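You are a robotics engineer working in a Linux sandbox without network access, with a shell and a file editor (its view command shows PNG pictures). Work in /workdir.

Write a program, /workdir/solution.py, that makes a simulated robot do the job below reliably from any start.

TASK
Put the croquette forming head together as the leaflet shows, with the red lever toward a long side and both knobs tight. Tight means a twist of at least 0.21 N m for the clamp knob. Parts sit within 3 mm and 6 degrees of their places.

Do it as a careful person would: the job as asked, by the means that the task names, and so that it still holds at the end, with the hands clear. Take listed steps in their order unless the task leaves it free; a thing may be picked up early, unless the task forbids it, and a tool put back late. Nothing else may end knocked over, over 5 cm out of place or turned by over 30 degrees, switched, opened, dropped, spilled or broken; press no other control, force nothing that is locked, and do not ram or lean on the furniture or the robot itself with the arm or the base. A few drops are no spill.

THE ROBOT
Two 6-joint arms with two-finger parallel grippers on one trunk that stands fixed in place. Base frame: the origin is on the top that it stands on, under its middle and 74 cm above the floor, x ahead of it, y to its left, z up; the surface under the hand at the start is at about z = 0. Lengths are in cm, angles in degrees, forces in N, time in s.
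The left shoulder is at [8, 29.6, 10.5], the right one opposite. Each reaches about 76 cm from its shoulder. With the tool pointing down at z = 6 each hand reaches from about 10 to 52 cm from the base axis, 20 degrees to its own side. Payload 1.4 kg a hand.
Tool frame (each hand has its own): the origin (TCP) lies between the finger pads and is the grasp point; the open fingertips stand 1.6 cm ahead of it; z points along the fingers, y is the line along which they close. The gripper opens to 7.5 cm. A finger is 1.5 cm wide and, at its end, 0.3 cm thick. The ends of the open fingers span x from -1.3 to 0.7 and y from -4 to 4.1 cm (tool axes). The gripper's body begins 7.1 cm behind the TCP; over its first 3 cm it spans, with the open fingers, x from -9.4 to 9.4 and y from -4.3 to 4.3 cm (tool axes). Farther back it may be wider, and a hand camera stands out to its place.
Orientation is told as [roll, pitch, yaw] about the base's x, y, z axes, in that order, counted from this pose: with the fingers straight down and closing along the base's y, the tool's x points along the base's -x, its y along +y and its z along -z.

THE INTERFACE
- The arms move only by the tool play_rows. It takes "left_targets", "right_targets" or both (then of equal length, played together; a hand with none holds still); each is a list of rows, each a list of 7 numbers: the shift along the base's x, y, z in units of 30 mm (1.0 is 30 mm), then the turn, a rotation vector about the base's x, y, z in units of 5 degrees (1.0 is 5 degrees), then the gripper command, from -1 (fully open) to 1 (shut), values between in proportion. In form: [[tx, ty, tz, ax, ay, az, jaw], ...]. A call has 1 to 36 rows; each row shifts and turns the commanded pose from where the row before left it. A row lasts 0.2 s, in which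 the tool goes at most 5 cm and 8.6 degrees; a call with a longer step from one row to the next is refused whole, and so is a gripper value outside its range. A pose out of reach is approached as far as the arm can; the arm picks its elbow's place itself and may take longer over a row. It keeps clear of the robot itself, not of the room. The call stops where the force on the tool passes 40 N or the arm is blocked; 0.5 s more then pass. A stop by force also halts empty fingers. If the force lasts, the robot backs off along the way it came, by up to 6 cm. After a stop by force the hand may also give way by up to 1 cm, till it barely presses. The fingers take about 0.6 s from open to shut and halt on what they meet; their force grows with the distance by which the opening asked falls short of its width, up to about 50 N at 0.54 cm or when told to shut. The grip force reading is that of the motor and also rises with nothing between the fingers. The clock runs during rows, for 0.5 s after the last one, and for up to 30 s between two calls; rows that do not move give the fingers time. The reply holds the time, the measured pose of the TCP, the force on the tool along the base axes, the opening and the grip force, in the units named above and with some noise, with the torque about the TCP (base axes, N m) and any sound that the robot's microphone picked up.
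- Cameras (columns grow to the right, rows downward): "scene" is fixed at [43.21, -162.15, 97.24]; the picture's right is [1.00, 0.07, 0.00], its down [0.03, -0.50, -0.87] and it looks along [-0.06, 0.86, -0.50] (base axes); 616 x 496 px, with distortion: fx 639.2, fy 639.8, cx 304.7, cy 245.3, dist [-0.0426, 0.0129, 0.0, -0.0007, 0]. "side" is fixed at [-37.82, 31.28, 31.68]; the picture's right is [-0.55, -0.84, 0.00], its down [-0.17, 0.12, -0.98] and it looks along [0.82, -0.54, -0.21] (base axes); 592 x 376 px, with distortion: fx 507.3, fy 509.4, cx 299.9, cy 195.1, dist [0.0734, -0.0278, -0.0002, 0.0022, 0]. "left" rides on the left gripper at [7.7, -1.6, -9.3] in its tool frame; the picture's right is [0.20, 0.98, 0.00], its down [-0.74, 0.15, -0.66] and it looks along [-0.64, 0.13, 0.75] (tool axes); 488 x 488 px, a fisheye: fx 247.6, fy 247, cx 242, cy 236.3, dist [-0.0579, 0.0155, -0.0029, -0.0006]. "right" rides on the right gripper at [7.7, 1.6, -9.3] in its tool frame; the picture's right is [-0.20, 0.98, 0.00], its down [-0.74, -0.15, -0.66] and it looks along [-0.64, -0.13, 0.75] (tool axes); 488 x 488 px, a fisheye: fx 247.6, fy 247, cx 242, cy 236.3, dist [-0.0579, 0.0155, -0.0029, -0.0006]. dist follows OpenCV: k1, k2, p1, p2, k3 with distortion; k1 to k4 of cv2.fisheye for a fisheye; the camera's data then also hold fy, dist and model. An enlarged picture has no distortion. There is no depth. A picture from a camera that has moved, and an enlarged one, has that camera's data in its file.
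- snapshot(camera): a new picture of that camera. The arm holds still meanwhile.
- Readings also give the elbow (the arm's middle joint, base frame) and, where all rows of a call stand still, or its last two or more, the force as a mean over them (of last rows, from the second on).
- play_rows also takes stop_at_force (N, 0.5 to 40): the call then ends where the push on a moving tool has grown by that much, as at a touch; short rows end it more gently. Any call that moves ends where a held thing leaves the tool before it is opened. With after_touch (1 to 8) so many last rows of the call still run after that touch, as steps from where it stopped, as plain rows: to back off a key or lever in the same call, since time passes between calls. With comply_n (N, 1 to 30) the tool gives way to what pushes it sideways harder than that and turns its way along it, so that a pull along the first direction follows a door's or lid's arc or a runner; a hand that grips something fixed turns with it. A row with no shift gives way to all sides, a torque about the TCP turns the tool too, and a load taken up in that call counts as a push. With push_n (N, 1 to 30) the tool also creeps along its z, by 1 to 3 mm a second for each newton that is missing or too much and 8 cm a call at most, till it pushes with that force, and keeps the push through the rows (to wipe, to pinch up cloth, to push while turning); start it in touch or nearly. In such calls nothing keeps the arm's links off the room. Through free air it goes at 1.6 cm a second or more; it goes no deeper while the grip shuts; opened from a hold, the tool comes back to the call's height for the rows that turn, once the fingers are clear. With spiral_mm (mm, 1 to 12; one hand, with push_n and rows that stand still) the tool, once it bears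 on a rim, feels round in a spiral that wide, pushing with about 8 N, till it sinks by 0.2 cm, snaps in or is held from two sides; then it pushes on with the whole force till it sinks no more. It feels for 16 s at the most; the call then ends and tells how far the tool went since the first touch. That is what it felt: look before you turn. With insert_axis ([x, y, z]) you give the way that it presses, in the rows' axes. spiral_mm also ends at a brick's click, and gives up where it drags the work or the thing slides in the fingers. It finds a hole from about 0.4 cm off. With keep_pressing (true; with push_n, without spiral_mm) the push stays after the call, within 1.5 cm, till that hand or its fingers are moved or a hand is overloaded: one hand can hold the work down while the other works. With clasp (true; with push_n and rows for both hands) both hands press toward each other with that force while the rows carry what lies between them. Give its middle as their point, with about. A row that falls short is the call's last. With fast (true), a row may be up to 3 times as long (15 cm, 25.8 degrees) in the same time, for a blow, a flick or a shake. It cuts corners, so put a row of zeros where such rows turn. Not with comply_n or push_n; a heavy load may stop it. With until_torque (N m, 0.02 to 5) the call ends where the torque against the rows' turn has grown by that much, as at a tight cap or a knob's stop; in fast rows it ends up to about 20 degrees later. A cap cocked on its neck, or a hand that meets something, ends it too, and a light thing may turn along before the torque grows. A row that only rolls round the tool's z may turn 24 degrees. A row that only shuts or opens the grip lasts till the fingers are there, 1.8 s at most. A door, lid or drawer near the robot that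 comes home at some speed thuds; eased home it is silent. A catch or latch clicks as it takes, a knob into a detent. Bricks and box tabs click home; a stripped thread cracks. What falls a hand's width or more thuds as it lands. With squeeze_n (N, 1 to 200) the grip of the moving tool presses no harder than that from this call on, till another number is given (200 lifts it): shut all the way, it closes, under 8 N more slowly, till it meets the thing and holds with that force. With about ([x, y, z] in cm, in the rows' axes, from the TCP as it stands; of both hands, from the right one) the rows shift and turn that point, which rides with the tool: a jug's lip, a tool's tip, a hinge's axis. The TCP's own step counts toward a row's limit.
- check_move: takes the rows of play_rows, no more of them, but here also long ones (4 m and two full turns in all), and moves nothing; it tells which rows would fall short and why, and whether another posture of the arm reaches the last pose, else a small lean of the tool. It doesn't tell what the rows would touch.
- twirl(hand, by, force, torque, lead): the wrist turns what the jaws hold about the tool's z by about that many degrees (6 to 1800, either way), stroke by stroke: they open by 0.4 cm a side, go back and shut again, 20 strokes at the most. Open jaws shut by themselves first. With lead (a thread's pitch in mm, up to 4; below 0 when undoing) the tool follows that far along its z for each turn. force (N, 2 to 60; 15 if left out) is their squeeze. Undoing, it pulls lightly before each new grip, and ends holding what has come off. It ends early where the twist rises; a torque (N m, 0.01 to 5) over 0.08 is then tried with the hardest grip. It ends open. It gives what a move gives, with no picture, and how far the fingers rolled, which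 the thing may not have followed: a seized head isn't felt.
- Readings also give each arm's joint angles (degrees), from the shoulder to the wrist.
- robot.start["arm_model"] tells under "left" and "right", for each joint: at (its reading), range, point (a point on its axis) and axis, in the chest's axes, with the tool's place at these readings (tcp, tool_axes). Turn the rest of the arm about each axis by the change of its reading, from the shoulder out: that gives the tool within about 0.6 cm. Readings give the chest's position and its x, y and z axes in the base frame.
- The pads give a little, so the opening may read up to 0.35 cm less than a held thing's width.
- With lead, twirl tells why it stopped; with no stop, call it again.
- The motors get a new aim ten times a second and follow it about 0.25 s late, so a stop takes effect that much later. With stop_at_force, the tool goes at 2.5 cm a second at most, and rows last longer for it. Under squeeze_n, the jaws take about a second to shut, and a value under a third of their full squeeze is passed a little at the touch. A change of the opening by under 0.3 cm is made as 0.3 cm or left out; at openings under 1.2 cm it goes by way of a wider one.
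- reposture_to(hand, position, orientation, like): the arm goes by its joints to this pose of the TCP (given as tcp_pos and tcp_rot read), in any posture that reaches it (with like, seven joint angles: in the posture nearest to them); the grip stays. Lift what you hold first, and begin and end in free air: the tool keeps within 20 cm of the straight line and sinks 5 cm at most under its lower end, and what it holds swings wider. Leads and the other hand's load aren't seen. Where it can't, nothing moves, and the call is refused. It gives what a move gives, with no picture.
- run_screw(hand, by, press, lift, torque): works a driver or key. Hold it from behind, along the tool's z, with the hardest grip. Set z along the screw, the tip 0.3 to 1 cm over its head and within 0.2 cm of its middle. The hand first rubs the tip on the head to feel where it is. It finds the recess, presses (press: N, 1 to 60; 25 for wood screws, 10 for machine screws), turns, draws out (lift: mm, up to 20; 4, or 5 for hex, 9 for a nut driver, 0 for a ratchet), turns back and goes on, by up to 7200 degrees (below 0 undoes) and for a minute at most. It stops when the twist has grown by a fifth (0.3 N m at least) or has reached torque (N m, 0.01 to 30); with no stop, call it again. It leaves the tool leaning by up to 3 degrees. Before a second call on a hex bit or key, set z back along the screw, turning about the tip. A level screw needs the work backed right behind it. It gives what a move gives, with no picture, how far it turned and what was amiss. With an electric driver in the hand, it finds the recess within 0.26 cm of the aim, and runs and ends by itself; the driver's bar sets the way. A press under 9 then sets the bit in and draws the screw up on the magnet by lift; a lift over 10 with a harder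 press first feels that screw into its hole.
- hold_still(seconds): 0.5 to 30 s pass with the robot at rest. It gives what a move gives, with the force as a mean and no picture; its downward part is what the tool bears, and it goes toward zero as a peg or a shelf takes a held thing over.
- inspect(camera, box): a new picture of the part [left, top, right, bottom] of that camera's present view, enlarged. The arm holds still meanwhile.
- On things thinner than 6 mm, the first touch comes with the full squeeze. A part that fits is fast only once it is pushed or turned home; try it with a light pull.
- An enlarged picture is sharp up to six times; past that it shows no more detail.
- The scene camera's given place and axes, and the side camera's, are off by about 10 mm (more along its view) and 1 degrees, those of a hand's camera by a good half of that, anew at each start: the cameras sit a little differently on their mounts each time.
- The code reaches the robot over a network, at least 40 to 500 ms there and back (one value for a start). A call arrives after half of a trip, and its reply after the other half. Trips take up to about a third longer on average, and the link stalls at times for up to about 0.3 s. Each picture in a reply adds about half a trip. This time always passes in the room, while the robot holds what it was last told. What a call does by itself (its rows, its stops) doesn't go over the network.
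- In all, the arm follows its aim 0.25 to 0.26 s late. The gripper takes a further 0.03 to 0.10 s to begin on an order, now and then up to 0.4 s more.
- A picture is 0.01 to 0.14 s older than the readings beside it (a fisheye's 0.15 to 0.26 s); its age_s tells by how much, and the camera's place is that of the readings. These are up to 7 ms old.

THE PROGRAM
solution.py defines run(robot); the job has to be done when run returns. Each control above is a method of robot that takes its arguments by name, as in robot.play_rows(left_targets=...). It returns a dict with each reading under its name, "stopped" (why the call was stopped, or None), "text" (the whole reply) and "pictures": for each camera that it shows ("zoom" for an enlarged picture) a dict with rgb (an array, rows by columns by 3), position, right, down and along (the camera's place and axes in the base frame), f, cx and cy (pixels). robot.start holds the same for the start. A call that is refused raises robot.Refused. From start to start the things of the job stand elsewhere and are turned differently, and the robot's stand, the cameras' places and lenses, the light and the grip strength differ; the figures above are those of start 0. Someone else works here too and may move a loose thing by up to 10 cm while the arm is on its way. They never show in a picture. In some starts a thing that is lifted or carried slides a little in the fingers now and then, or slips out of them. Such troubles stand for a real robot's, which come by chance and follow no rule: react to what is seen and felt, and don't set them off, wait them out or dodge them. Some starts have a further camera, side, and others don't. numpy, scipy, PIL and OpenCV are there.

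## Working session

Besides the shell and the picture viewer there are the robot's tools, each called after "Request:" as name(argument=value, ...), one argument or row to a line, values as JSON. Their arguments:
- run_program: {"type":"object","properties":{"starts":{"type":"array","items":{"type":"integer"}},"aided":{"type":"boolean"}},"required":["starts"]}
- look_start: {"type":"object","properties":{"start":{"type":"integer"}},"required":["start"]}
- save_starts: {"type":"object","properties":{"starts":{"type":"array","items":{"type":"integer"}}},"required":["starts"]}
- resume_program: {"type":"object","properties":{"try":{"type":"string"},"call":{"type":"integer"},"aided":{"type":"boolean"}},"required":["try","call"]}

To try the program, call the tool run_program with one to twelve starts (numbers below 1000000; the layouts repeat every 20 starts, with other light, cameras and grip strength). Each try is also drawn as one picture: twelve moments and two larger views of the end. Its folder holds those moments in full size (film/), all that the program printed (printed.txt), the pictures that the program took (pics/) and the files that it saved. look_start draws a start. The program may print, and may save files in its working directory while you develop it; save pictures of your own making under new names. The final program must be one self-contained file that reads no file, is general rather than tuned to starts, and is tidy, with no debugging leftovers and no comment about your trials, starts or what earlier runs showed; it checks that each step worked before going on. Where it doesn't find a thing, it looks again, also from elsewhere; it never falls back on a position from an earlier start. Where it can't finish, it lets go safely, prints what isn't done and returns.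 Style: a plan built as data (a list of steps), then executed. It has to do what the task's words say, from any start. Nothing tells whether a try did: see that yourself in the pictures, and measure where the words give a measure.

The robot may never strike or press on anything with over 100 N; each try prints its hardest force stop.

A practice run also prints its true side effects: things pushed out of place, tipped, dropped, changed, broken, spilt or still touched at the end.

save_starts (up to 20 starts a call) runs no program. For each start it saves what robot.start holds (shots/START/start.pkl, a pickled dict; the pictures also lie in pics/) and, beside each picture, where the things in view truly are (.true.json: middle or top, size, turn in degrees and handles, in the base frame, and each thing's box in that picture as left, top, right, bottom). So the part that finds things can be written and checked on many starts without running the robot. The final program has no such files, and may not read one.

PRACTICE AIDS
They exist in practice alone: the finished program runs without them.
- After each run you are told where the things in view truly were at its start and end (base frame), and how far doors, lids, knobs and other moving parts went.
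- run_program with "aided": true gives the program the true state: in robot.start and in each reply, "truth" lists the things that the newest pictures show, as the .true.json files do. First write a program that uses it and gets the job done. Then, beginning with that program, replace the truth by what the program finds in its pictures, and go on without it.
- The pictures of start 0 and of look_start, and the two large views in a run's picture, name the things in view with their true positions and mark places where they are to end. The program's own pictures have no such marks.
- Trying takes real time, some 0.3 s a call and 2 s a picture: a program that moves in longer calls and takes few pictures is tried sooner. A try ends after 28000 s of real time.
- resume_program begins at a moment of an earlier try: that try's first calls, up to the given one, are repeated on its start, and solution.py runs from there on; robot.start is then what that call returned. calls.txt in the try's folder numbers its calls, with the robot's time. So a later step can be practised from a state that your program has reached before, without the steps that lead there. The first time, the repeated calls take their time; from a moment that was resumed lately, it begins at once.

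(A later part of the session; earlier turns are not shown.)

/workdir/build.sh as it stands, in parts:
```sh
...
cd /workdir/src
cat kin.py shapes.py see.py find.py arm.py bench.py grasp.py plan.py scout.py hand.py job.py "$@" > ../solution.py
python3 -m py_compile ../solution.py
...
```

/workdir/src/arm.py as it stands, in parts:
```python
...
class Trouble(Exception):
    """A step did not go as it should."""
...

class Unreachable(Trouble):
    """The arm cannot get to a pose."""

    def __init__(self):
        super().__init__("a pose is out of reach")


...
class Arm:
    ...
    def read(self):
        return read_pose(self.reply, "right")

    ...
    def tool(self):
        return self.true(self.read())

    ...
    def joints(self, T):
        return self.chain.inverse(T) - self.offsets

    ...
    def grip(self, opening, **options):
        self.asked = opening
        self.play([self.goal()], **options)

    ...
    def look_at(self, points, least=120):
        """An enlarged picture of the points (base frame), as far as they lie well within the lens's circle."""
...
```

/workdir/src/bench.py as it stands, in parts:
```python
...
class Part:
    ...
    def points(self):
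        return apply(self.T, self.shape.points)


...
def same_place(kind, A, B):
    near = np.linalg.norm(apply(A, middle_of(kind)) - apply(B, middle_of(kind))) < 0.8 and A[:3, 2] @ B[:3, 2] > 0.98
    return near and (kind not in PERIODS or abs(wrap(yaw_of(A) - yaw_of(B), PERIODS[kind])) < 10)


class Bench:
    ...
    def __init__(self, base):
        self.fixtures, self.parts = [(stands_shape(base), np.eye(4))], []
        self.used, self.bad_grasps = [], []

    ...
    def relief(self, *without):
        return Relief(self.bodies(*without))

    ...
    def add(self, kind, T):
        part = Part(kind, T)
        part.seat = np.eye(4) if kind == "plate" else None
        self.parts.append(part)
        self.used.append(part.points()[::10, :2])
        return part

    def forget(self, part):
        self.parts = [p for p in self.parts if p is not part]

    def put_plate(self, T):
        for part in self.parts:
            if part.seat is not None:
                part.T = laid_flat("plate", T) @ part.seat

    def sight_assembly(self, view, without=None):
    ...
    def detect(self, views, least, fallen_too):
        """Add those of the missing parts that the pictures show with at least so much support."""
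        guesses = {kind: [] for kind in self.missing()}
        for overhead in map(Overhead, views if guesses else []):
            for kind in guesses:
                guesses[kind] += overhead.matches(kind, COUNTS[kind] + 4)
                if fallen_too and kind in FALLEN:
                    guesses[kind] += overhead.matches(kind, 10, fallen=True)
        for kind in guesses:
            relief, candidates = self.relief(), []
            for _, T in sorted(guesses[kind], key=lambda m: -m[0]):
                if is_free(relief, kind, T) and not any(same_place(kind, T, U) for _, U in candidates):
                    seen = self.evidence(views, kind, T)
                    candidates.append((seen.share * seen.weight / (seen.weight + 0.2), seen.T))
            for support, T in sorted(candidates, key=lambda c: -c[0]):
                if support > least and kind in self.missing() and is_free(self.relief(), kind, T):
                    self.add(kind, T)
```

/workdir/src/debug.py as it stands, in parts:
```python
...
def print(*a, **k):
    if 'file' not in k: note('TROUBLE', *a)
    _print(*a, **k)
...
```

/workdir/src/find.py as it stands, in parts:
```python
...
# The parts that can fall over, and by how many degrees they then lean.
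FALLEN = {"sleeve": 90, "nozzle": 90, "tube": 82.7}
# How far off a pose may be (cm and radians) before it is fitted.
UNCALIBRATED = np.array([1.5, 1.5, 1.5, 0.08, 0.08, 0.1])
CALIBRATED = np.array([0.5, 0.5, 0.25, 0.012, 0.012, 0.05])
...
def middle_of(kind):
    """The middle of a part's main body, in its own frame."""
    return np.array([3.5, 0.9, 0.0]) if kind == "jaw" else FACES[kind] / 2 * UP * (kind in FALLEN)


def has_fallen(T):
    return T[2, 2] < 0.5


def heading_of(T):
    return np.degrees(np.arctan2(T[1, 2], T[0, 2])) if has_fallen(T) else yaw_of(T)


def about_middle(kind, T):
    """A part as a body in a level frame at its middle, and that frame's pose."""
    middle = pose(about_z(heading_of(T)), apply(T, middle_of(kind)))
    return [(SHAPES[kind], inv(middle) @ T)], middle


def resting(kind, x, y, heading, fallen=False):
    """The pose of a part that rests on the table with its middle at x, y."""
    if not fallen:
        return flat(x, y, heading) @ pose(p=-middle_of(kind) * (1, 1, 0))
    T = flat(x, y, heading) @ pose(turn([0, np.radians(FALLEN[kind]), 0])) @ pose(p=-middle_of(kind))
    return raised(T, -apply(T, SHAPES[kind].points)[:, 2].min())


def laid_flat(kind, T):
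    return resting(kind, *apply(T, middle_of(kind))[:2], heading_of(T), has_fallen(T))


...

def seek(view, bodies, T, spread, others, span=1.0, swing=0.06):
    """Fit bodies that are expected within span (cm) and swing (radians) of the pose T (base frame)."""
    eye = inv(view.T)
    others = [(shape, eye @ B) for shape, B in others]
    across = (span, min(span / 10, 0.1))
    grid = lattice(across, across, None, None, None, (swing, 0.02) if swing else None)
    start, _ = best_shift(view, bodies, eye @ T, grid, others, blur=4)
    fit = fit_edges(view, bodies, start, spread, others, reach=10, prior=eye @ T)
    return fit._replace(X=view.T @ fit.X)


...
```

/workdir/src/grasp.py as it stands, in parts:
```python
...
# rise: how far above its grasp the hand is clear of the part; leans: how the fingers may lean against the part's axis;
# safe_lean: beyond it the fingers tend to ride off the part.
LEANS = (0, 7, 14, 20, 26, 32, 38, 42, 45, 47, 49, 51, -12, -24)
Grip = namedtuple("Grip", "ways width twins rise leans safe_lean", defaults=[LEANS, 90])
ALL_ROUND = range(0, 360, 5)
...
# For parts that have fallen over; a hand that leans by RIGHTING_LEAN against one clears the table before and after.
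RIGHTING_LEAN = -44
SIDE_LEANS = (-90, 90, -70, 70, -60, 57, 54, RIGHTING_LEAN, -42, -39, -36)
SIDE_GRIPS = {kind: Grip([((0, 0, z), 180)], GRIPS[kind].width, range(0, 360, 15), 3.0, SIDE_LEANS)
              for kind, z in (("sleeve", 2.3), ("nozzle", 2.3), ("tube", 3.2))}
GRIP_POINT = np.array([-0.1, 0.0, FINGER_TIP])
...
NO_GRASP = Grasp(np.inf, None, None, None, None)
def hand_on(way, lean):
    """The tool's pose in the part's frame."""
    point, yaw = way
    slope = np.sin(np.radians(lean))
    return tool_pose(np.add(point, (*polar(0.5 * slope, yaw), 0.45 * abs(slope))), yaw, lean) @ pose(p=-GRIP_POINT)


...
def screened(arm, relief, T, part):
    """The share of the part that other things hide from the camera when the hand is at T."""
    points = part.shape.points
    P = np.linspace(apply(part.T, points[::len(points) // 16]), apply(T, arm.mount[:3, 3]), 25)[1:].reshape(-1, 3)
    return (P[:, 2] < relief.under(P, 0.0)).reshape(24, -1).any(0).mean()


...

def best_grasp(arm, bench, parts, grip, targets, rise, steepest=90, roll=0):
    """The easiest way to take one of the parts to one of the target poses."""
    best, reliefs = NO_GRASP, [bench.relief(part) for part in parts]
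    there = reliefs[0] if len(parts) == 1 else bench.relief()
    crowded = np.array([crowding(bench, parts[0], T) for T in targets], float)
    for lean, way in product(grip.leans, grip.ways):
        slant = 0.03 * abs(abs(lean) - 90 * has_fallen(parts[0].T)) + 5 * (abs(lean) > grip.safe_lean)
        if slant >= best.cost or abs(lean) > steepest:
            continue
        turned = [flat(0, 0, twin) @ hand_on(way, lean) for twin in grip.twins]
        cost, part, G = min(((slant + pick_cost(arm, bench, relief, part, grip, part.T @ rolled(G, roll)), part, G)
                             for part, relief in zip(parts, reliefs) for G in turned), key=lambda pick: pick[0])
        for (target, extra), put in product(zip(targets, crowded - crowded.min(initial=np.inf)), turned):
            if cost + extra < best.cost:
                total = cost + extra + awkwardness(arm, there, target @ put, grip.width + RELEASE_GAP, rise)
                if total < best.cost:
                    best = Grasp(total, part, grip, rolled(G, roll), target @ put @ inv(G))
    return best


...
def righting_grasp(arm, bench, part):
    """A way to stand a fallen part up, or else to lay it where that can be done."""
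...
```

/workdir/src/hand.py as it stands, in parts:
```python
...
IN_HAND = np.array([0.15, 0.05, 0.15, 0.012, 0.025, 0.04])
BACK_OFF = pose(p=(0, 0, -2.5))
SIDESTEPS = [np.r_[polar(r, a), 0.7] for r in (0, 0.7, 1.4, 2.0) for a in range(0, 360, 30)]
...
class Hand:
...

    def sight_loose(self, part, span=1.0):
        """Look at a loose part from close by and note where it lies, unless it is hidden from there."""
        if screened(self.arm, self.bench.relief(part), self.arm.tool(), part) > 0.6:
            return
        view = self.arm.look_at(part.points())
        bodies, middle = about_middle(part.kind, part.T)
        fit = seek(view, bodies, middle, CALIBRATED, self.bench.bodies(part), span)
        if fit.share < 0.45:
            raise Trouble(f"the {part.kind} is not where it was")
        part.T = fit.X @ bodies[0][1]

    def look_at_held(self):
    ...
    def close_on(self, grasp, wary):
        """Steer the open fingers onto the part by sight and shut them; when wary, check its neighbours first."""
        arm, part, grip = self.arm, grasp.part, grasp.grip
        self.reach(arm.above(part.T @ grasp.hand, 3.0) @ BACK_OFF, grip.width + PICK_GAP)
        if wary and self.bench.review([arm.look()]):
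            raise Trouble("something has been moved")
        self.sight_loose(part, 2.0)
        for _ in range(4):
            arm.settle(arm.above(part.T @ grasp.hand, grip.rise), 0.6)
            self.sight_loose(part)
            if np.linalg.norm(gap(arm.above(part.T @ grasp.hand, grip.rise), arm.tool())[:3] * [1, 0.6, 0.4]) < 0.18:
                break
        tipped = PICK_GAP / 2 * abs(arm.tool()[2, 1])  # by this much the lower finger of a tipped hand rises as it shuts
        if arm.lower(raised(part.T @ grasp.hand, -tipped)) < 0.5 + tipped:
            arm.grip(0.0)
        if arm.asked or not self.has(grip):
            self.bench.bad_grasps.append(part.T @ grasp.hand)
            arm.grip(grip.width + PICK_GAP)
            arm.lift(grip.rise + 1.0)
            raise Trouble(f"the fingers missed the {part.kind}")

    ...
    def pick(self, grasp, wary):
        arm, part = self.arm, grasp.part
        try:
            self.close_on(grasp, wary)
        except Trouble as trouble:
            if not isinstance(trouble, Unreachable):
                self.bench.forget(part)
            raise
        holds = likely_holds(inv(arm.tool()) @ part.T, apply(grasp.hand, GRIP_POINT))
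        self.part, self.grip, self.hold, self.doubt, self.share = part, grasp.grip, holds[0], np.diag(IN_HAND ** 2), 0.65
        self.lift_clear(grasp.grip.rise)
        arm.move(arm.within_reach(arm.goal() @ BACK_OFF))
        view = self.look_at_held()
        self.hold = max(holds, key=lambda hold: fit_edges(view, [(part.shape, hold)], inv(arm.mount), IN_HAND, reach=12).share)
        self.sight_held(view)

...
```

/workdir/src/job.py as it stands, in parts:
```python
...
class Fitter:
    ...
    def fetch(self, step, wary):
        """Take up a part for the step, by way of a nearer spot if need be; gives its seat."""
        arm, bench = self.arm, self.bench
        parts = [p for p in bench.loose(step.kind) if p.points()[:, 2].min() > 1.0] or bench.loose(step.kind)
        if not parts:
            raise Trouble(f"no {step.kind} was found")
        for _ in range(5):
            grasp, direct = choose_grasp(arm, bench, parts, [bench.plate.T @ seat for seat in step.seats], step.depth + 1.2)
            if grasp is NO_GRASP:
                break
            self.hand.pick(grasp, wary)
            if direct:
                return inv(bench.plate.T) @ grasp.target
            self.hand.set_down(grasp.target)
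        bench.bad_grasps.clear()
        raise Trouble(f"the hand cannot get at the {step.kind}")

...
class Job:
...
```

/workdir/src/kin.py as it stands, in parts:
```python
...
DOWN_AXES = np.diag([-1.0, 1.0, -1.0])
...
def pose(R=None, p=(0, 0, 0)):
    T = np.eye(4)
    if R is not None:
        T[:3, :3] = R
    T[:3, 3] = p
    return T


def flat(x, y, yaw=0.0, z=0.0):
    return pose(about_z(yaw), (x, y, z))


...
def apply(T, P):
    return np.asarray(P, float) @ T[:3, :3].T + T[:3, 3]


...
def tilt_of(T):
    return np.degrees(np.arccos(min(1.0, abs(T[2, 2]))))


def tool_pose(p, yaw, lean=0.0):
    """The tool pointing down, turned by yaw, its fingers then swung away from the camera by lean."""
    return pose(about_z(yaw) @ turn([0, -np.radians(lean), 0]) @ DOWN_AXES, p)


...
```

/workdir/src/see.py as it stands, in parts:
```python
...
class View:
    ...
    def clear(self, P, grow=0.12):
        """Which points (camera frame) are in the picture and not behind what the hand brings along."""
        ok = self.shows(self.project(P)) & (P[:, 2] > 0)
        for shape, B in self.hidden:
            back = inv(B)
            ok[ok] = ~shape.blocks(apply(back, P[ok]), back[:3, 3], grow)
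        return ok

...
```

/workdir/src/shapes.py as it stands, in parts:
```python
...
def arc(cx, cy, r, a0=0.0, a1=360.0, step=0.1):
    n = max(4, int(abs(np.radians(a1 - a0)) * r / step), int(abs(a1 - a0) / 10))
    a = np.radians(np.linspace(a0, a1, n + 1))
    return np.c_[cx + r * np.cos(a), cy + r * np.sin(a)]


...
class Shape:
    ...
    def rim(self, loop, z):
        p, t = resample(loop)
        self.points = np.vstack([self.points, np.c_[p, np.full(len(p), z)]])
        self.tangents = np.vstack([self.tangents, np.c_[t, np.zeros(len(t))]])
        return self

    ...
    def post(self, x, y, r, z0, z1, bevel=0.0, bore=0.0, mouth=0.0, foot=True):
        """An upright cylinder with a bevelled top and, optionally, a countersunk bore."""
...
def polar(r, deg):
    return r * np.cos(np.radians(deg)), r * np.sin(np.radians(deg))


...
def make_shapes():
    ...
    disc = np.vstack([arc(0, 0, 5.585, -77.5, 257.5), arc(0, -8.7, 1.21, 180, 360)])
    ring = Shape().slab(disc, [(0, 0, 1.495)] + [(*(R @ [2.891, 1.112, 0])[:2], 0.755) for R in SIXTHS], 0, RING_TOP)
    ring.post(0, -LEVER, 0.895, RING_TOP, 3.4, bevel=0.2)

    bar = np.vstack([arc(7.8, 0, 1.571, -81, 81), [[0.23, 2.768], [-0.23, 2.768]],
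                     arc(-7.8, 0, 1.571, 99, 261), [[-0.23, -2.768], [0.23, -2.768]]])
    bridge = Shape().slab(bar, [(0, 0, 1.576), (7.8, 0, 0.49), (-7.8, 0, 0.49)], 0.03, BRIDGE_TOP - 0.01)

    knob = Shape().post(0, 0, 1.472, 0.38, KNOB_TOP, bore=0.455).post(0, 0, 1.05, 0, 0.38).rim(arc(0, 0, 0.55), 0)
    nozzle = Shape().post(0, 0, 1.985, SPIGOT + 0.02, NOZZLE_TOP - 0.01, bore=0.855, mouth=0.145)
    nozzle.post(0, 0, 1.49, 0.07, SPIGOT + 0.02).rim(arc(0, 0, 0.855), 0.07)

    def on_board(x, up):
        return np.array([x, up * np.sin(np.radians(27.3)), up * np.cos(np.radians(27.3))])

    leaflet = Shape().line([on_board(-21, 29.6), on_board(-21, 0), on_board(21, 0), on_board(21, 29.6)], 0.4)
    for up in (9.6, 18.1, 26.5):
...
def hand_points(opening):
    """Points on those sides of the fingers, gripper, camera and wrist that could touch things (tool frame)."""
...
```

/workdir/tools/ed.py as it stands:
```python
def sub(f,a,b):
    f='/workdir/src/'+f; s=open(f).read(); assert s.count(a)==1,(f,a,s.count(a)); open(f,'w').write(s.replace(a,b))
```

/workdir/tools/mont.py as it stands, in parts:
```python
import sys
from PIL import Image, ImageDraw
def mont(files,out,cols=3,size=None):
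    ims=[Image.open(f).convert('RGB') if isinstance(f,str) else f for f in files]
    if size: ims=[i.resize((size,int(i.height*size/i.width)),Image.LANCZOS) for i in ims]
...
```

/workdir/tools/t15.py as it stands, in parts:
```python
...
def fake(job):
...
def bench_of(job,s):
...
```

View /tmp/a.png

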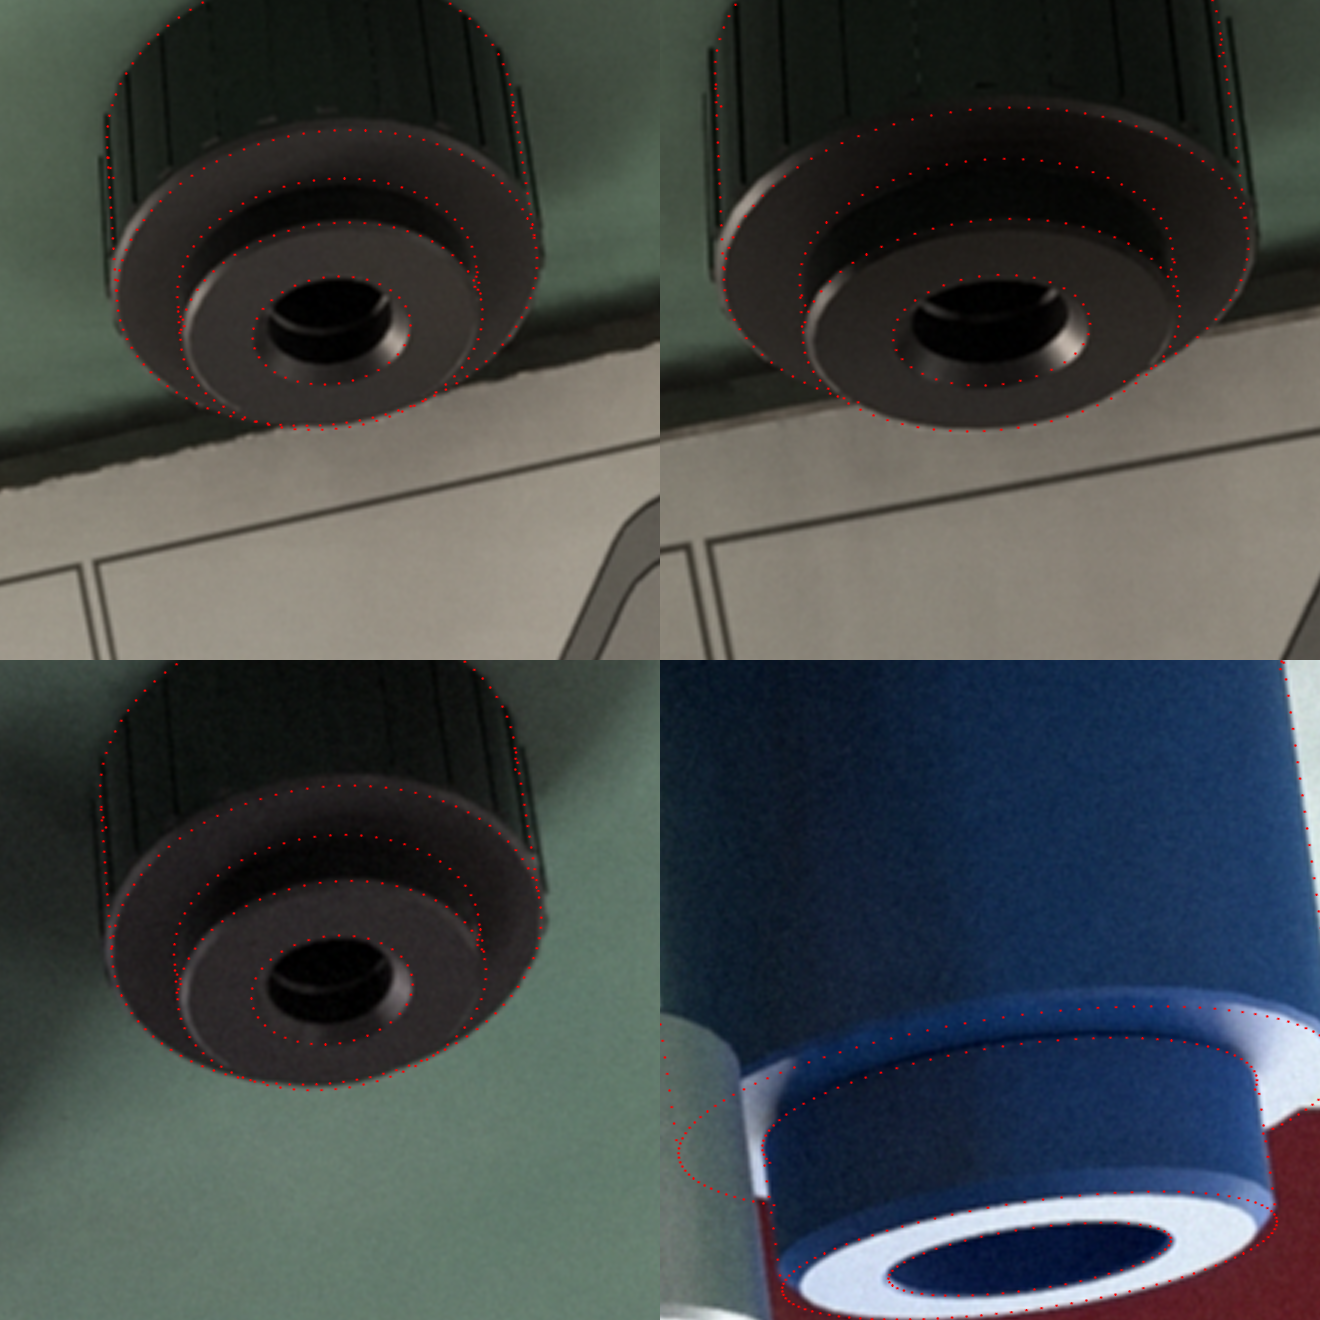

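```bash
cd /workdir && python3 - <<'EOF'
exec(open('/workdir/tools/ed.py').read())
sub('shapes.py','''.post(0, 0, 1.05, 0, 0.38).rim(arc(0, 0, 0.55), 0)''','''.post(0, 0, 1.05, 0, 0.38).rim(arc(0, 0, 0.43), 0.03)''')
sub('find.py','''FALLEN = {"sleeve": 90, "nozzle": 90, "tube": 82.7}
''','''FALLEN = {"sleeve": 90, "knob": 90, "nozzle": 90, "tube": 82.7}
# These look much the same when upside down.
TWO_ENDED = ("knob", "nozzle")
''')
sub('find.py','''def heading_of(T):''','''def overturned(kind, T):
    """The pose of a round part that has been turned end over end where it is."""
    return T @ pose(DOWN_AXES, 2 * middle_of(kind))


def heading_of(T):''')
sub('find.py','''def seek(view, bodies, T, spread, others, span=1.0, swing=0.06):''','''def seek_part(view, kind, T, others, span):
    """Fit a loose part that is expected within span (cm) of the pose T."""
    bodies, middle = about_middle(kind, T)
    fit = seek(view, bodies, middle, CALIBRATED, others, span)
    return fit._replace(X=fit.X @ bodies[0][1])


def seek(view, bodies, T, spread, others, span=1.0, swing=0.06):''')
sub('hand.py','''    def sight_loose(self, part, span=1.0):
        """Look at a loose part from close by and note where it lies, unless it is hidden from there."""
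        if screened(self.arm, self.bench.relief(part), self.arm.tool(), part) > 0.6:
            return
        view = self.arm.look_at(part.points())
        bodies, middle = about_middle(part.kind, part.T)
        fit = seek(view, bodies, middle, CALIBRATED, self.bench.bodies(part), span)
        if fit.share < 0.45:
            raise Trouble(f"the {part.kind} is not where it was")
        part.T = fit.X @ bodies[0][1]
''','''    def sight_loose(self, part, first=False):
        """Look at a loose part from close by and note where it lies, unless it is hidden from there."""
        if screened(self.arm, self.bench.relief(part), self.arm.tool(), part) > 0.6:
            return
        view, before = self.arm.look_at(part.points()), part.T
        poses = [before, overturned(part.kind, before)] if first and part.kind in TWO_ENDED else [before]
        fits = [seek_part(view, part.kind, T, self.bench.bodies(part), 2.0 if first else 1.0) for T in poses]
        fit = max(fits, key=lambda fit: fit.share + UPSIDE_DOWN_HANDICAP * (fit.X[2, 2] < -0.5))
        if fit.share < 0.45:
            raise Trouble(f"the {part.kind} is not where it was")
        part.T = fit.X
        if before[:3, 2] @ part.T[:3, 2] < 0:
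            raise Overturned(f"the {part.kind} is the other way round")
''')
sub('hand.py','self.sight_loose(part, 2.0)','self.sight_loose(part, first=True)')
sub('hand.py','''BACK_OFF = ''','''UPSIDE_DOWN_HANDICAP = 0.1
BACK_OFF = ''')
sub('hand.py','''            if not isinstance(trouble, Unreachable):''','''            if not isinstance(trouble, (Unreachable, Overturned)):''')
sub('arm.py','''class Unreachable(Trouble):''','''class Overturned(Trouble):
    """A part turns out to lie the other way round."""


class Unreachable(Trouble):''')
sub('grasp.py','''SIDE_LEANS = (-90, 90, -70, 70, -60, 57, 54, RIGHTING_LEAN, -42, -39, -36)''','''SIDE_LEANS = (-90, 90, -70, 70, -110, 110, -60, 57, 54, -125, 125, RIGHTING_LEAN, -42, -39, -36, -131, -135, 135)''')
sub('grasp.py','''(("sleeve", 2.3), ("nozzle", 2.3), ("tube", 3.2))''','''(("sleeve", 2.3), ("knob", 0.7), ("nozzle", 2.0), ("tube", 3.2))''')
sub('grasp.py','''abs(abs(lean) - 90 * has_fallen(parts[0].T))''','''abs(abs(lean) - tilt)''')
sub('grasp.py','''    for lean, way in product(grip.leans, grip.ways):''','''    tilt = 90 * (1 - round(parts[0].T[2, 2]))
    for lean, way in product(grip.leans, grip.ways):''')
sub('job.py','''        bench.bad_grasps.clear()
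''','''        for part in parts:
            bench.forget(part)
        bench.bad_grasps.clear()
''')
sub('bench.py','''        self.used, self.bad_grasps = [], []''','''        self.used, self.struck, self.bad_grasps = [], [], []''')
sub('bench.py','''        self.parts = [p for p in self.parts if p is not part]
''','''        self.parts = [p for p in self.parts if p is not part]
        self.struck.append(part)

    def strikes(self, kind, T):
        """How often such a part has been struck off the map at that place."""
        return sum(p.kind == kind and same_place(kind, p.T, T) for p in self.struck)
''')
sub('bench.py','''sorted(candidates, key=lambda c: -c[0]):''','''sorted(candidates, key=lambda c: 0.1 * self.strikes(kind, c[1]) - c[0]):''')
EOF
cat > tools/t24.py <<'EOF'
# righting planner over places and headings
exec(open('/workdir/tools/t15.py').read().split("if __name__")[0])
job=Job(R);arm=job.arm;fake(job);b=bench_of(job,14)
for p in list(b.parts):
    if p.kind!='plate': b.forget(p)
def d(G): return '%d/y%d/r%d'%(tilt_of(G)*np.sign(-G[2,0]),np.degrees(arm.joints(G)[5]),np.degrees(np.arcsin(G[2,1])))
for kind in sys.argv[1:]:
  for r,az in ((20,40),(46,62),(54,-15),(60,-10)):
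    for h in (0,45,90,135,180,None):
        if h is None and kind not in TWO_ENDED: continue
        xy=arm.chain.base[:2]+polar(r,az)
        p=b.add(kind,overturned(kind,flat(*xy)) if h is None else resting(kind,*xy,az+h,True));t=time.time();o=''
        for k in range(4):
            g=righting_grasp(arm,b,p)
            if g is NO_GRASP:o+=' FAIL';break
            o+=' [%.1f %s -> %s r%d]'%(g.cost,d(p.T@g.hand),d(g.target@g.hand),arm.polar(g.target[:3,3])[1]);p.T=laid_flat(kind,g.target)
            if not has_fallen(p.T):break
        print(kind,r,h,'%.0fs'%(time.time()-t),o,flush=True);b.forget(p)
EOF
timeout 550 python3 tools/t24.py knob tube > /tmp/o1 2>&1 & timeout 550 python3 tools/t24.py nozzle sleeve > /tmp/o2 2>&1; wait; cat /tmp/o1 /tmp/o2
```

```text
knob 20 0 13s  [0.9 0/y0/r0 -> 0/y100/r0 r28] [0.4 0/y-62/r0 -> 0/y0/r0 r28] [0.0 0/y0/r0 -> 0/y0/r0 r28] [0.0 0/y0/r0 -> 0/y0/r0 r28]
knob 20 45 14s  [1.1 0/y-37/r0 -> 0/y100/r0 r28] [0.4 0/y-62/r0 -> 0/y0/r0 r28] [0.0 0/y0/r0 -> 0/y0/r0 r28] [0.0 0/y0/r0 -> 0/y0/r0 r28]
knob 20 90 13s  [0.6 0/y78/r0 -> 0/y0/r0 r28] [0.0 0/y0/r0 -> 0/y0/r0 r28] [0.0 0/y0/r0 -> 0/y0/r0 r28] [0.0 0/y0/r0 -> 0/y0/r0 r28]
knob 20 135 11s  [0.1 0/y37/r0 -> 0/y0/r0 r28] [0.0 0/y0/r0 -> 0/y0/r0 r28] [0.0 0/y0/r0 -> 0/y0/r0 r28] [0.0 0/y0/r0 -> 0/y0/r0 r28]
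knob 20 180 11s  [0.0 0/y0/r0 -> 0/y0/r0 r28] [0.0 0/y0/r0 -> 0/y0/r0 r28] [0.0 0/y0/r0 -> 0/y0/r0 r28] [0.0 0/y0/r0 -> 0/y0/r0 r28]
knob 20 None 1s  FAIL
knob 46 0 1s  FAIL
knob 46 45 12s  [1.8 15/y-37/r-15 -> 0/y100/r0 r28] [0.4 0/y-62/r0 -> 0/y0/r0 r28] [0.0 0/y0/r0 -> 0/y0/r0 r28] [0.0 0/y0/r0 -> 0/y0/r0 r28]
knob 46 90 16s  [0.8 0/y84/r0 -> 0/y0/r0 r28] [0.0 0/y0/r0 -> 0/y0/r0 r28] [0.0 0/y0/r0 -> 0/y0/r0 r28] [0.0 0/y0/r0 -> 0/y0/r0 r28]
knob 46 135 12s  [0.8 20/y45/r0 -> 20/y0/r0 r34] [0.0 0/y0/r0 -> 0/y0/r0 r28] [0.0 0/y0/r0 -> 0/y0/r0 r28] [0.0 0/y0/r0 -> 0/y0/r0 r28]
knob 46 180 13s  [0.6 20/y0/r0 -> 20/y0/r0 r34] [0.0 0/y0/r0 -> 0/y0/r0 r28] [0.0 0/y0/r0 -> 0/y0/r0 r28] [0.0 0/y0/r0 -> 0/y0/r0 r28]
knob 46 None 1s  FAIL
knob 54 0 1s  FAIL
knob 54 45 1s  FAIL
knob 54 90 16s  [1.4 -14/y85/r15 -> 0/y0/r0 r28] [0.0 0/y0/r0 -> 0/y0/r0 r28] [0.0 0/y0/r0 -> 0/y0/r0 r28] [0.0 0/y0/r0 -> 0/y0/r0 r28]
knob 54 135 14s  [1.1 29/y45/r0 -> 29/y0/r0 r34] [0.0 0/y0/r0 -> 0/y0/r0 r28] [0.0 0/y0/r0 -> 0/y0/r0 r28] [0.0 0/y0/r0 -> 0/y0/r0 r28]
knob 54 180 13s  [0.6 20/y0/r0 -> 20/y0/r0 r34] [0.0 0/y0/r0 -> 0/y0/r0 r28] [0.0 0/y0/r0 -> 0/y0/r0 r28] [0.0 0/y0/r0 -> 0/y0/r0 r28]
knob 54 None 1s  FAIL
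knob 60 0 1s  FAIL
knob 60 45 1s  FAIL
knob 60 90 1s  FAIL
knob 60 135 13s  [1.5 45/y42/r0 -> 45/y0/r0 r34] [0.0 0/y0/r0 -> 0/y0/r0 r28] [0.0 0/y0/r0 -> 0/y0/r0 r28] [0.0 0/y0/r0 -> 0/y0/r0 r28]
knob 60 180 15s  [1.4 45/y0/r0 -> 45/y0/r0 r34] [0.0 0/y0/r0 -> 0/y0/r0 r28] [0.0 0/y0/r0 -> 0/y0/r0 r28] [0.0 0/y0/r0 -> 0/y0/r0 r28]
knob 60 None 1s  FAIL
tube 20 0 2s  [1.3 -25/y0/r0 -> 57/y0/r0 r34]
tube 20 45 2s  [1.0 -25/y-24/r0 -> 57/y0/r0 r34]
tube 20 90 3s  [1.3 -25/y-53/r0 -> 57/y0/r0 r34]
tube 20 135 4s  [1.8 -25/y-94/r0 -> 57/y0/r0 r34]
tube 20 180 7s  [0.0 -7/y0/r0 -> -7/y0/r0 r30] [1.6 38/y0/r0 -> -44/y53/r0 r28]
tube 46 0 5s  [1.0 7/y0/r0 -> 7/y103/r0 r28] [1.6 -25/y81/r0 -> 57/y0/r0 r34]
tube 46 45 5s  [1.2 7/y-41/r0 -> 7/y103/r0 r28] [1.6 -25/y81/r0 -> 57/y0/r0 r34]
tube 46 90 3s  [2.1 -25/y-72/r0 -> 57/y0/r0 r34]
tube 46 135 4s  [1.8 38/y47/r0 -> -44/y53/r0 r28]
tube 46 180 4s  [1.6 38/y0/r0 -> -44/y53/r0 r28]
tube 54 0 1s  FAIL
tube 54 45 1s  FAIL
tube 54 90 4s  [4.3 -29/y-71/r-14 -> 57/y0/r0 r34]
tube 54 135 4s  [1.8 38/y45/r0 -> -44/y53/r0 r28]
tube 54 180 3s  [1.6 38/y0/r0 -> -44/y53/r0 r28]
tube 60 0 1s  FAIL
tube 60 45 1s  FAIL
tube 60 90 1s  FAIL
tube 60 135 3s  [1.9 40/y44/r0 -> -42/y51/r0 r28]
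tube 60 180 3s  [1.6 38/y0/r0 -> -44/y53/r0 r28]
nozzle 20 0 5s  [0.9 0/y0/r0 -> 0/y99/r0 r28] [1.6 -35/y76/r0 -> 54/y0/r0 r34]
nozzle 20 45 2s  [1.7 -35/y-21/r0 -> 54/y0/r0 r34]
nozzle 20 90 3s  [1.3 -35/y-47/r0 -> 54/y0/r0 r34]
nozzle 20 135 3s  [1.8 -35/y-86/r0 -> 54/y0/r0 r34]
nozzle 20 180 4s  [0.0 0/y0/r0 -> 0/y0/r0 r29] [1.7 47/y0/r0 -> -42/y50/r0 r28]
nozzle 20 None 1s  FAIL
nozzle 46 0 1s  FAIL
nozzle 46 45 5s  [1.8 15/y-37/r-15 -> 0/y99/r0 r28] [1.6 -35/y76/r0 -> 54/y0/r0 r34]
nozzle 46 90 2s  [2.3 -35/y-68/r0 -> 54/y0/r0 r34]
nozzle 46 135 2s  [1.9 47/y45/r0 -> -42/y50/r0 r28]
nozzle 46 180 2s  [1.7 47/y0/r0 -> -42/y50/r0 r28]
nozzle 46 None 1s  FAIL
nozzle 54 0 1s  FAIL
nozzle 54 45 5s  [2.6 29/y-38/r-30 -> 0/y99/r0 r28] [1.6 -35/y76/r0 -> 54/y0/r0 r34]
nozzle 54 90 7s  [1.5 -14/y86/r15 -> 0/y0/r0 r29] [1.7 47/y0/r0 -> -42/y50/r0 r28]
nozzle 54 135 2s  [1.8 47/y43/r0 -> -42/y50/r0 r28]
nozzle 54 180 2s  [1.7 47/y0/r0 -> -42/y50/r0 r28]
nozzle 54 None 1s  FAIL
nozzle 60 0 1s  FAIL
nozzle 60 45 1s  FAIL
nozzle 60 90 5s  [2.2 -30/y86/r30 -> 0/y0/r0 r29] [1.7 47/y0/r0 -> -42/y50/r0 r28]
nozzle 60 135 2s  [1.8 47/y42/r0 -> -42/y50/r0 r28]
nozzle 60 180 2s  [1.7 47/y0/r0 -> -42/y50/r0 r28]
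nozzle 60 None 1s  FAIL
sleeve 20 0 7s  [0.9 0/y0/r0 -> 0/y98/r0 r28] [2.4 45/y-94/r0 -> -44/y49/r0 r28]
sleeve 20 45 7s  [1.0 0/y-35/r0 -> 0/y98/r0 r28] [2.4 45/y-94/r0 -> -44/y49/r0 r28]
sleeve 20 90 8s  [0.6 0/y81/r0 -> 0/y0/r0 r29] [1.6 45/y0/r0 -> -44/y49/r0 r28]
sleeve 20 135 4s  [2.1 45/y72/r0 -> -44/y49/r0 r28]
sleeve 20 180 4s  [0.0 0/y0/r0 -> 0/y0/r0 r29] [1.9 45/y0/r0 -> -44/y49/r0 r28]
sleeve 46 0 1s  FAIL
sleeve 46 45 5s  [1.8 15/y-37/r-15 -> 0/y98/r0 r28] [2.4 45/y-94/r0 -> -44/y49/r0 r28]
sleeve 46 90 6s  [0.7 0/y86/r0 -> 0/y0/r0 r29] [1.6 45/y0/r0 -> -44/y49/r0 r28]
sleeve 46 135 2s  [1.8 45/y46/r0 -> -44/y49/r0 r28]
sleeve 46 180 2s  [1.6 45/y0/r0 -> -44/y49/r0 r28]
sleeve 54 0 1s  FAIL
sleeve 54 45 1s  FAIL
sleeve 54 90 5s  [1.5 -14/y86/r15 -> 0/y0/r0 r29] [1.6 45/y0/r0 -> -44/y49/r0 r28]
sleeve 54 135 2s  [1.8 45/y44/r0 -> -44/y49/r0 r28]
sleeve 54 180 2s  [1.6 45/y0/r0 -> -44/y49/r0 r28]
sleeve 60 0 1s  FAIL
sleeve 60 45 1s  FAIL
sleeve 60 90 1s  FAIL
sleeve 60 135 1s  [1.8 45/y43/r0 -> -44/y49/r0 r28]
sleeve 60 180 1s  [1.6 45/y0/r0 -> -44/y49/r0 r28]
```

```bash
cd /workdir && sed -i 's/def best_grasp(arm, bench, parts, grip, targets, rise, steepest=90, roll=0)/def best_grasp(arm, bench, parts, grip, targets, rise, steepest=180, roll=0)/; s/defaults=\[LEANS, 90\]/defaults=[LEANS, 180]/' src/grasp.py && cat > /tmp/q.py <<'EOF'
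exec(open('/workdir/tools/dev.py').read())
for h in (0.6,0.9,1.1,1.3,1.5,1.8,2.0,2.4):
    ok=[]
    for lean in range(-60,70):
        T=tool_pose((0,0,h),0,lean)@pose(p=-GRIP_POINT);p=hand_points(4.6)
        z=apply(T,p)[:,2]+(0.15-0.09*(np.linalg.norm(p,axis=1)-3.5).clip(0))
        if z.min()>=0: ok.append(lean)
    print(h,min(ok),max(ok))
EOF
python3 /tmp/q.py
```

```text
0.6 -34 47
0.9 -35 48
1.1 -36 49
1.3 -37 50
1.5 -38 51
1.8 -40 52
2.0 -41 53
2.4 -43 54
```

```bash
cd /workdir && python3 - <<'EOF'
exec(open('/workdir/tools/ed.py').read())
sub('grasp.py','''# safe_lean: beyond it the fingers tend to ride off the part.''','''# safe_lean: beyond it the fingers tend to ride off the part; askew: by how many degrees it may tilt as it is put down.''')
sub('grasp.py','''"ways width twins rise leans safe_lean", defaults=[LEANS, 180]''','''"ways width twins rise leans safe_lean askew", defaults=[LEANS, 180, 0]''')
sub('grasp.py','''3.0, SIDE_LEANS)''','''3.0, SIDE_LEANS, askew=6)''')
sub('grasp.py','''("knob", 0.7), ("nozzle", 2.0)''','''("knob", 0.95), ("nozzle", 2.0)''')
sub('grasp.py','''RIGHTING_LEAN = -44
SIDE_LEANS = (-90, 90, -70, 70, -110, 110, -60, 57, 54, -125, 125, RIGHTING_LEAN, -42, -39, -36, -131, -135, 135)''','''RIGHTING_LEAN = -43
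SIDE_LEANS = (-90, 90, -70, -110, -60, 60, 57, 55, -125, 145, -46, RIGHTING_LEAN, -41, -134, -131)''')
sub('grasp.py','''        turned = [flat(0, 0, twin) @ hand_on(way, lean) for twin in grip.twins]
''','''        turned, puts = ([flat(0, 0, twin) @ hand_on(way, lean - less) for twin in grip.twins]
                        for less in (0, np.sign(lean) * grip.askew))
''')
sub('grasp.py','''crowded.min(initial=np.inf)), turned):''','''crowded.min(initial=np.inf)), puts):''')
EOF
timeout 550 python3 tools/t24.py knob tube > /tmp/o1 2>&1 & timeout 550 python3 tools/t24.py nozzle sleeve > /tmp/o2 2>&1; wait; cat /tmp/o1 /tmp/o2 | cut -c1-170
```

```text
knob 20 0 5s  [0.8 0/y0/r0 -> -6/y96/r0 r28] [1.6 -34/y77/r0 -> 49/y0/r0 r33]
knob 20 45 2s  [1.5 -34/y-22/r0 -> 49/y0/r0 r33]
knob 20 90 4s  [1.3 -34/y-48/r0 -> 49/y0/r0 r33]
knob 20 135 5s  [2.1 46/y70/r0 -> -37/y46/r0 r28]
knob 20 180 5s  [0.0 0/y0/r0 -> 6/y0/r0 r28] [1.6 46/y0/r0 -> -37/y46/r0 r28]
knob 20 None 4s  FAIL
knob 46 0 1s  FAIL
knob 46 45 5s  [1.8 15/y-37/r-15 -> -6/y96/r0 r28] [1.6 -34/y77/r0 -> 49/y0/r0 r33]
knob 46 90 4s  [2.3 -34/y-69/r0 -> 49/y0/r0 r33]
knob 46 135 3s  [1.8 46/y45/r0 -> -37/y46/r0 r28]
knob 46 180 3s  [1.6 46/y0/r0 -> -37/y46/r0 r28]
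knob 46 None 4s  FAIL
knob 54 0 1s  FAIL
knob 54 45 1s  FAIL
knob 54 90 4s  [5.0 48/y107/r15 -> -37/y46/r0 r28]
knob 54 135 3s  [1.8 46/y43/r0 -> -37/y46/r0 r28]
knob 54 180 3s  [1.6 46/y0/r0 -> -37/y46/r0 r28]
knob 54 None 4s  FAIL
knob 60 0 1s  FAIL
knob 60 45 1s  FAIL
knob 60 90 1s  FAIL
knob 60 135 3s  [1.8 46/y42/r0 -> -37/y46/r0 r28]
knob 60 180 3s  [1.6 46/y0/r0 -> -37/y46/r0 r28]
knob 60 None 4s  FAIL
tube 20 0 2s  [1.0 -22/y0/r0 -> 54/y0/r0 r33]
tube 20 45 2s  [1.0 -22/y-26/r0 -> 54/y0/r0 r33]
tube 20 90 3s  [1.2 -22/y-56/r0 -> 54/y0/r0 r33]
tube 20 135 4s  [1.8 -25/y-94/r0 -> 50/y0/r0 r33]
tube 20 180 7s  [0.0 -7/y0/r0 -> -1/y0/r0 r30] [1.6 36/y0/r0 -> -40/y52/r0 r28]
tube 46 0 5s  [1.0 7/y0/r0 -> 1/y99/r0 r28] [1.5 -22/y83/r0 -> 54/y0/r0 r33]
tube 46 45 5s  [1.2 7/y-41/r0 -> 1/y99/r0 r28] [1.5 -22/y83/r0 -> 54/y0/r0 r33]
tube 46 90 3s  [1.9 -22/y-73/r0 -> 54/y0/r0 r33]
tube 46 135 4s  [1.8 36/y47/r0 -> -40/y52/r0 r28]
tube 46 180 3s  [1.6 36/y0/r0 -> -40/y52/r0 r28]
tube 54 0 1s  FAIL
tube 54 45 1s  FAIL
tube 54 90 4s  [3.3 -26/y-73/r-14 -> 54/y0/r0 r33]
tube 54 135 4s  [1.8 36/y46/r0 -> -40/y52/r0 r28]
tube 54 180 3s  [1.6 36/y0/r0 -> -40/y52/r0 r28]
tube 60 0 1s  FAIL
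tube 60 45 1s  FAIL
tube 60 90 1s  FAIL
tube 60 135 3s  [1.9 41/y44/r0 -> -35/y53/r0 r28]
tube 60 180 2s  [1.6 36/y0/r0 -> -40/y52/r0 r28]
nozzle 20 0 1s  [1.5 -29/y0/r0 -> 54/y0/r0 r33]
nozzle 20 45 2s  [1.2 -29/y-23/r0 -> 54/y0/r0 r33]
nozzle 20 90 3s  [1.1 -29/y-52/r0 -> 54/y0/r0 r33]
nozzle 20 135 3s  [1.7 -29/y-92/r0 -> 54/y0/r0 r33]
nozzle 20 180 5s  [0.0 0/y0/r0 -> 6/y0/r0 r29] [1.5 44/y0/r0 -> -40/y-49/r0 r28]
nozzle 20 None 6s  [2.3 49/y-77/r0 -> -35/y-43/r0 r28] [1.5 -29/y80/r0 -> 54/y0/r0 r33]
nozzle 46 0 1s  FAIL
nozzle 46 45 4s  [1.7 15/y-37/r-15 -> -6/y95/r0 r28] [1.5 -29/y80/r0 -> 54/y0/r0 r33]
nozzle 46 90 3s  [2.1 -33/y-69/r-15 -> 54/y0/r0 r33]
nozzle 46 135 3s  [1.7 44/y46/r0 -> -40/y-49/r0 r28]
nozzle 46 180 3s  [1.5 44/y0/r0 -> -40/y-49/r0 r28]
nozzle 46 None 6s  [1.8 49/y1/r0 -> -35/y-43/r0 r28] [1.5 -29/y80/r0 -> 54/y0/r0 r33]
nozzle 54 0 1s  FAIL
nozzle 54 45 5s  [2.6 29/y-38/r-30 -> -5/y95/r0 r28] [1.5 -29/y80/r0 -> 54/y0/r0 r33]
nozzle 54 90 3s  [4.0 -33/y-72/r-15 -> 54/y0/r0 r33]
nozzle 54 135 3s  [1.7 44/y44/r0 -> -40/y-49/r0 r28]
nozzle 54 180 3s  [1.5 44/y0/r0 -> -40/y-49/r0 r28]
nozzle 54 None 8s  [1.8 49/y0/r0 -> -35/y-43/r0 r28] [1.5 -29/y80/r0 -> 54/y0/r0 r33]
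nozzle 60 0 1s  FAIL
nozzle 60 45 1s  FAIL
nozzle 60 90 7s  [2.2 -30/y86/r30 -> 6/y0/r0 r29] [1.5 44/y0/r0 -> -40/y-49/r0 r28]
nozzle 60 135 3s  [1.7 44/y43/r0 -> -40/y-49/r0 r28]
nozzle 60 180 3s  [1.5 44/y0/r0 -> -40/y-49/r0 r28]
nozzle 60 None 6s  [1.8 49/y3/r0 -> -35/y-43/r0 r28] [1.5 -29/y80/r0 -> 54/y0/r0 r33]
sleeve 20 0 5s  [0.8 0/y0/r0 -> -6/y94/r0 r28] [1.5 -29/y79/r0 -> 54/y0/r0 r33]
sleeve 20 45 2s  [1.0 -29/y-23/r0 -> 54/y0/r0 r33]
sleeve 20 90 3s  [1.1 -29/y-51/r0 -> 54/y0/r0 r33]
sleeve 20 135 3s  [1.7 -29/y-91/r0 -> 54/y0/r0 r33]
sleeve 20 180 6s  [0.0 0/y0/r0 -> 6/y0/r0 r35] [1.5 44/y0/r0 -> -40/y-49/r0 r28]
sleeve 46 0 1s  FAIL
sleeve 46 45 5s  [1.7 15/y-37/r-15 -> -6/y94/r0 r28] [1.5 -29/y79/r0 -> 54/y0/r0 r33]
sleeve 46 90 3s  [2.0 -29/y-70/r0 -> 54/y0/r0 r33]
sleeve 46 135 3s  [1.7 44/y46/r0 -> -40/y-49/r0 r28]
sleeve 46 180 4s  [1.5 44/y0/r0 -> -40/y-49/r0 r28]
sleeve 54 0 1s  FAIL
sleeve 54 45 1s  FAIL
sleeve 54 90 8s  [1.5 -14/y86/r15 -> 5/y0/r0 r35] [1.5 44/y0/r0 -> -40/y-49/r0 r28]
sleeve 54 135 3s  [1.7 44/y44/r0 -> -40/y-49/r0 r28]
sleeve 54 180 3s  [1.5 44/y0/r0 -> -40/y-49/r0 r28]
sleeve 60 0 1s  FAIL
sleeve 60 45 1s  FAIL
sleeve 60 90 1s  FAIL
sleeve 60 135 2s  [1.7 44/y43/r0 -> -40/y-49/r0 r28]
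sleeve 60 180 2s  [1.5 44/y0/r0 -> -40/y-49/r0 r28]
```

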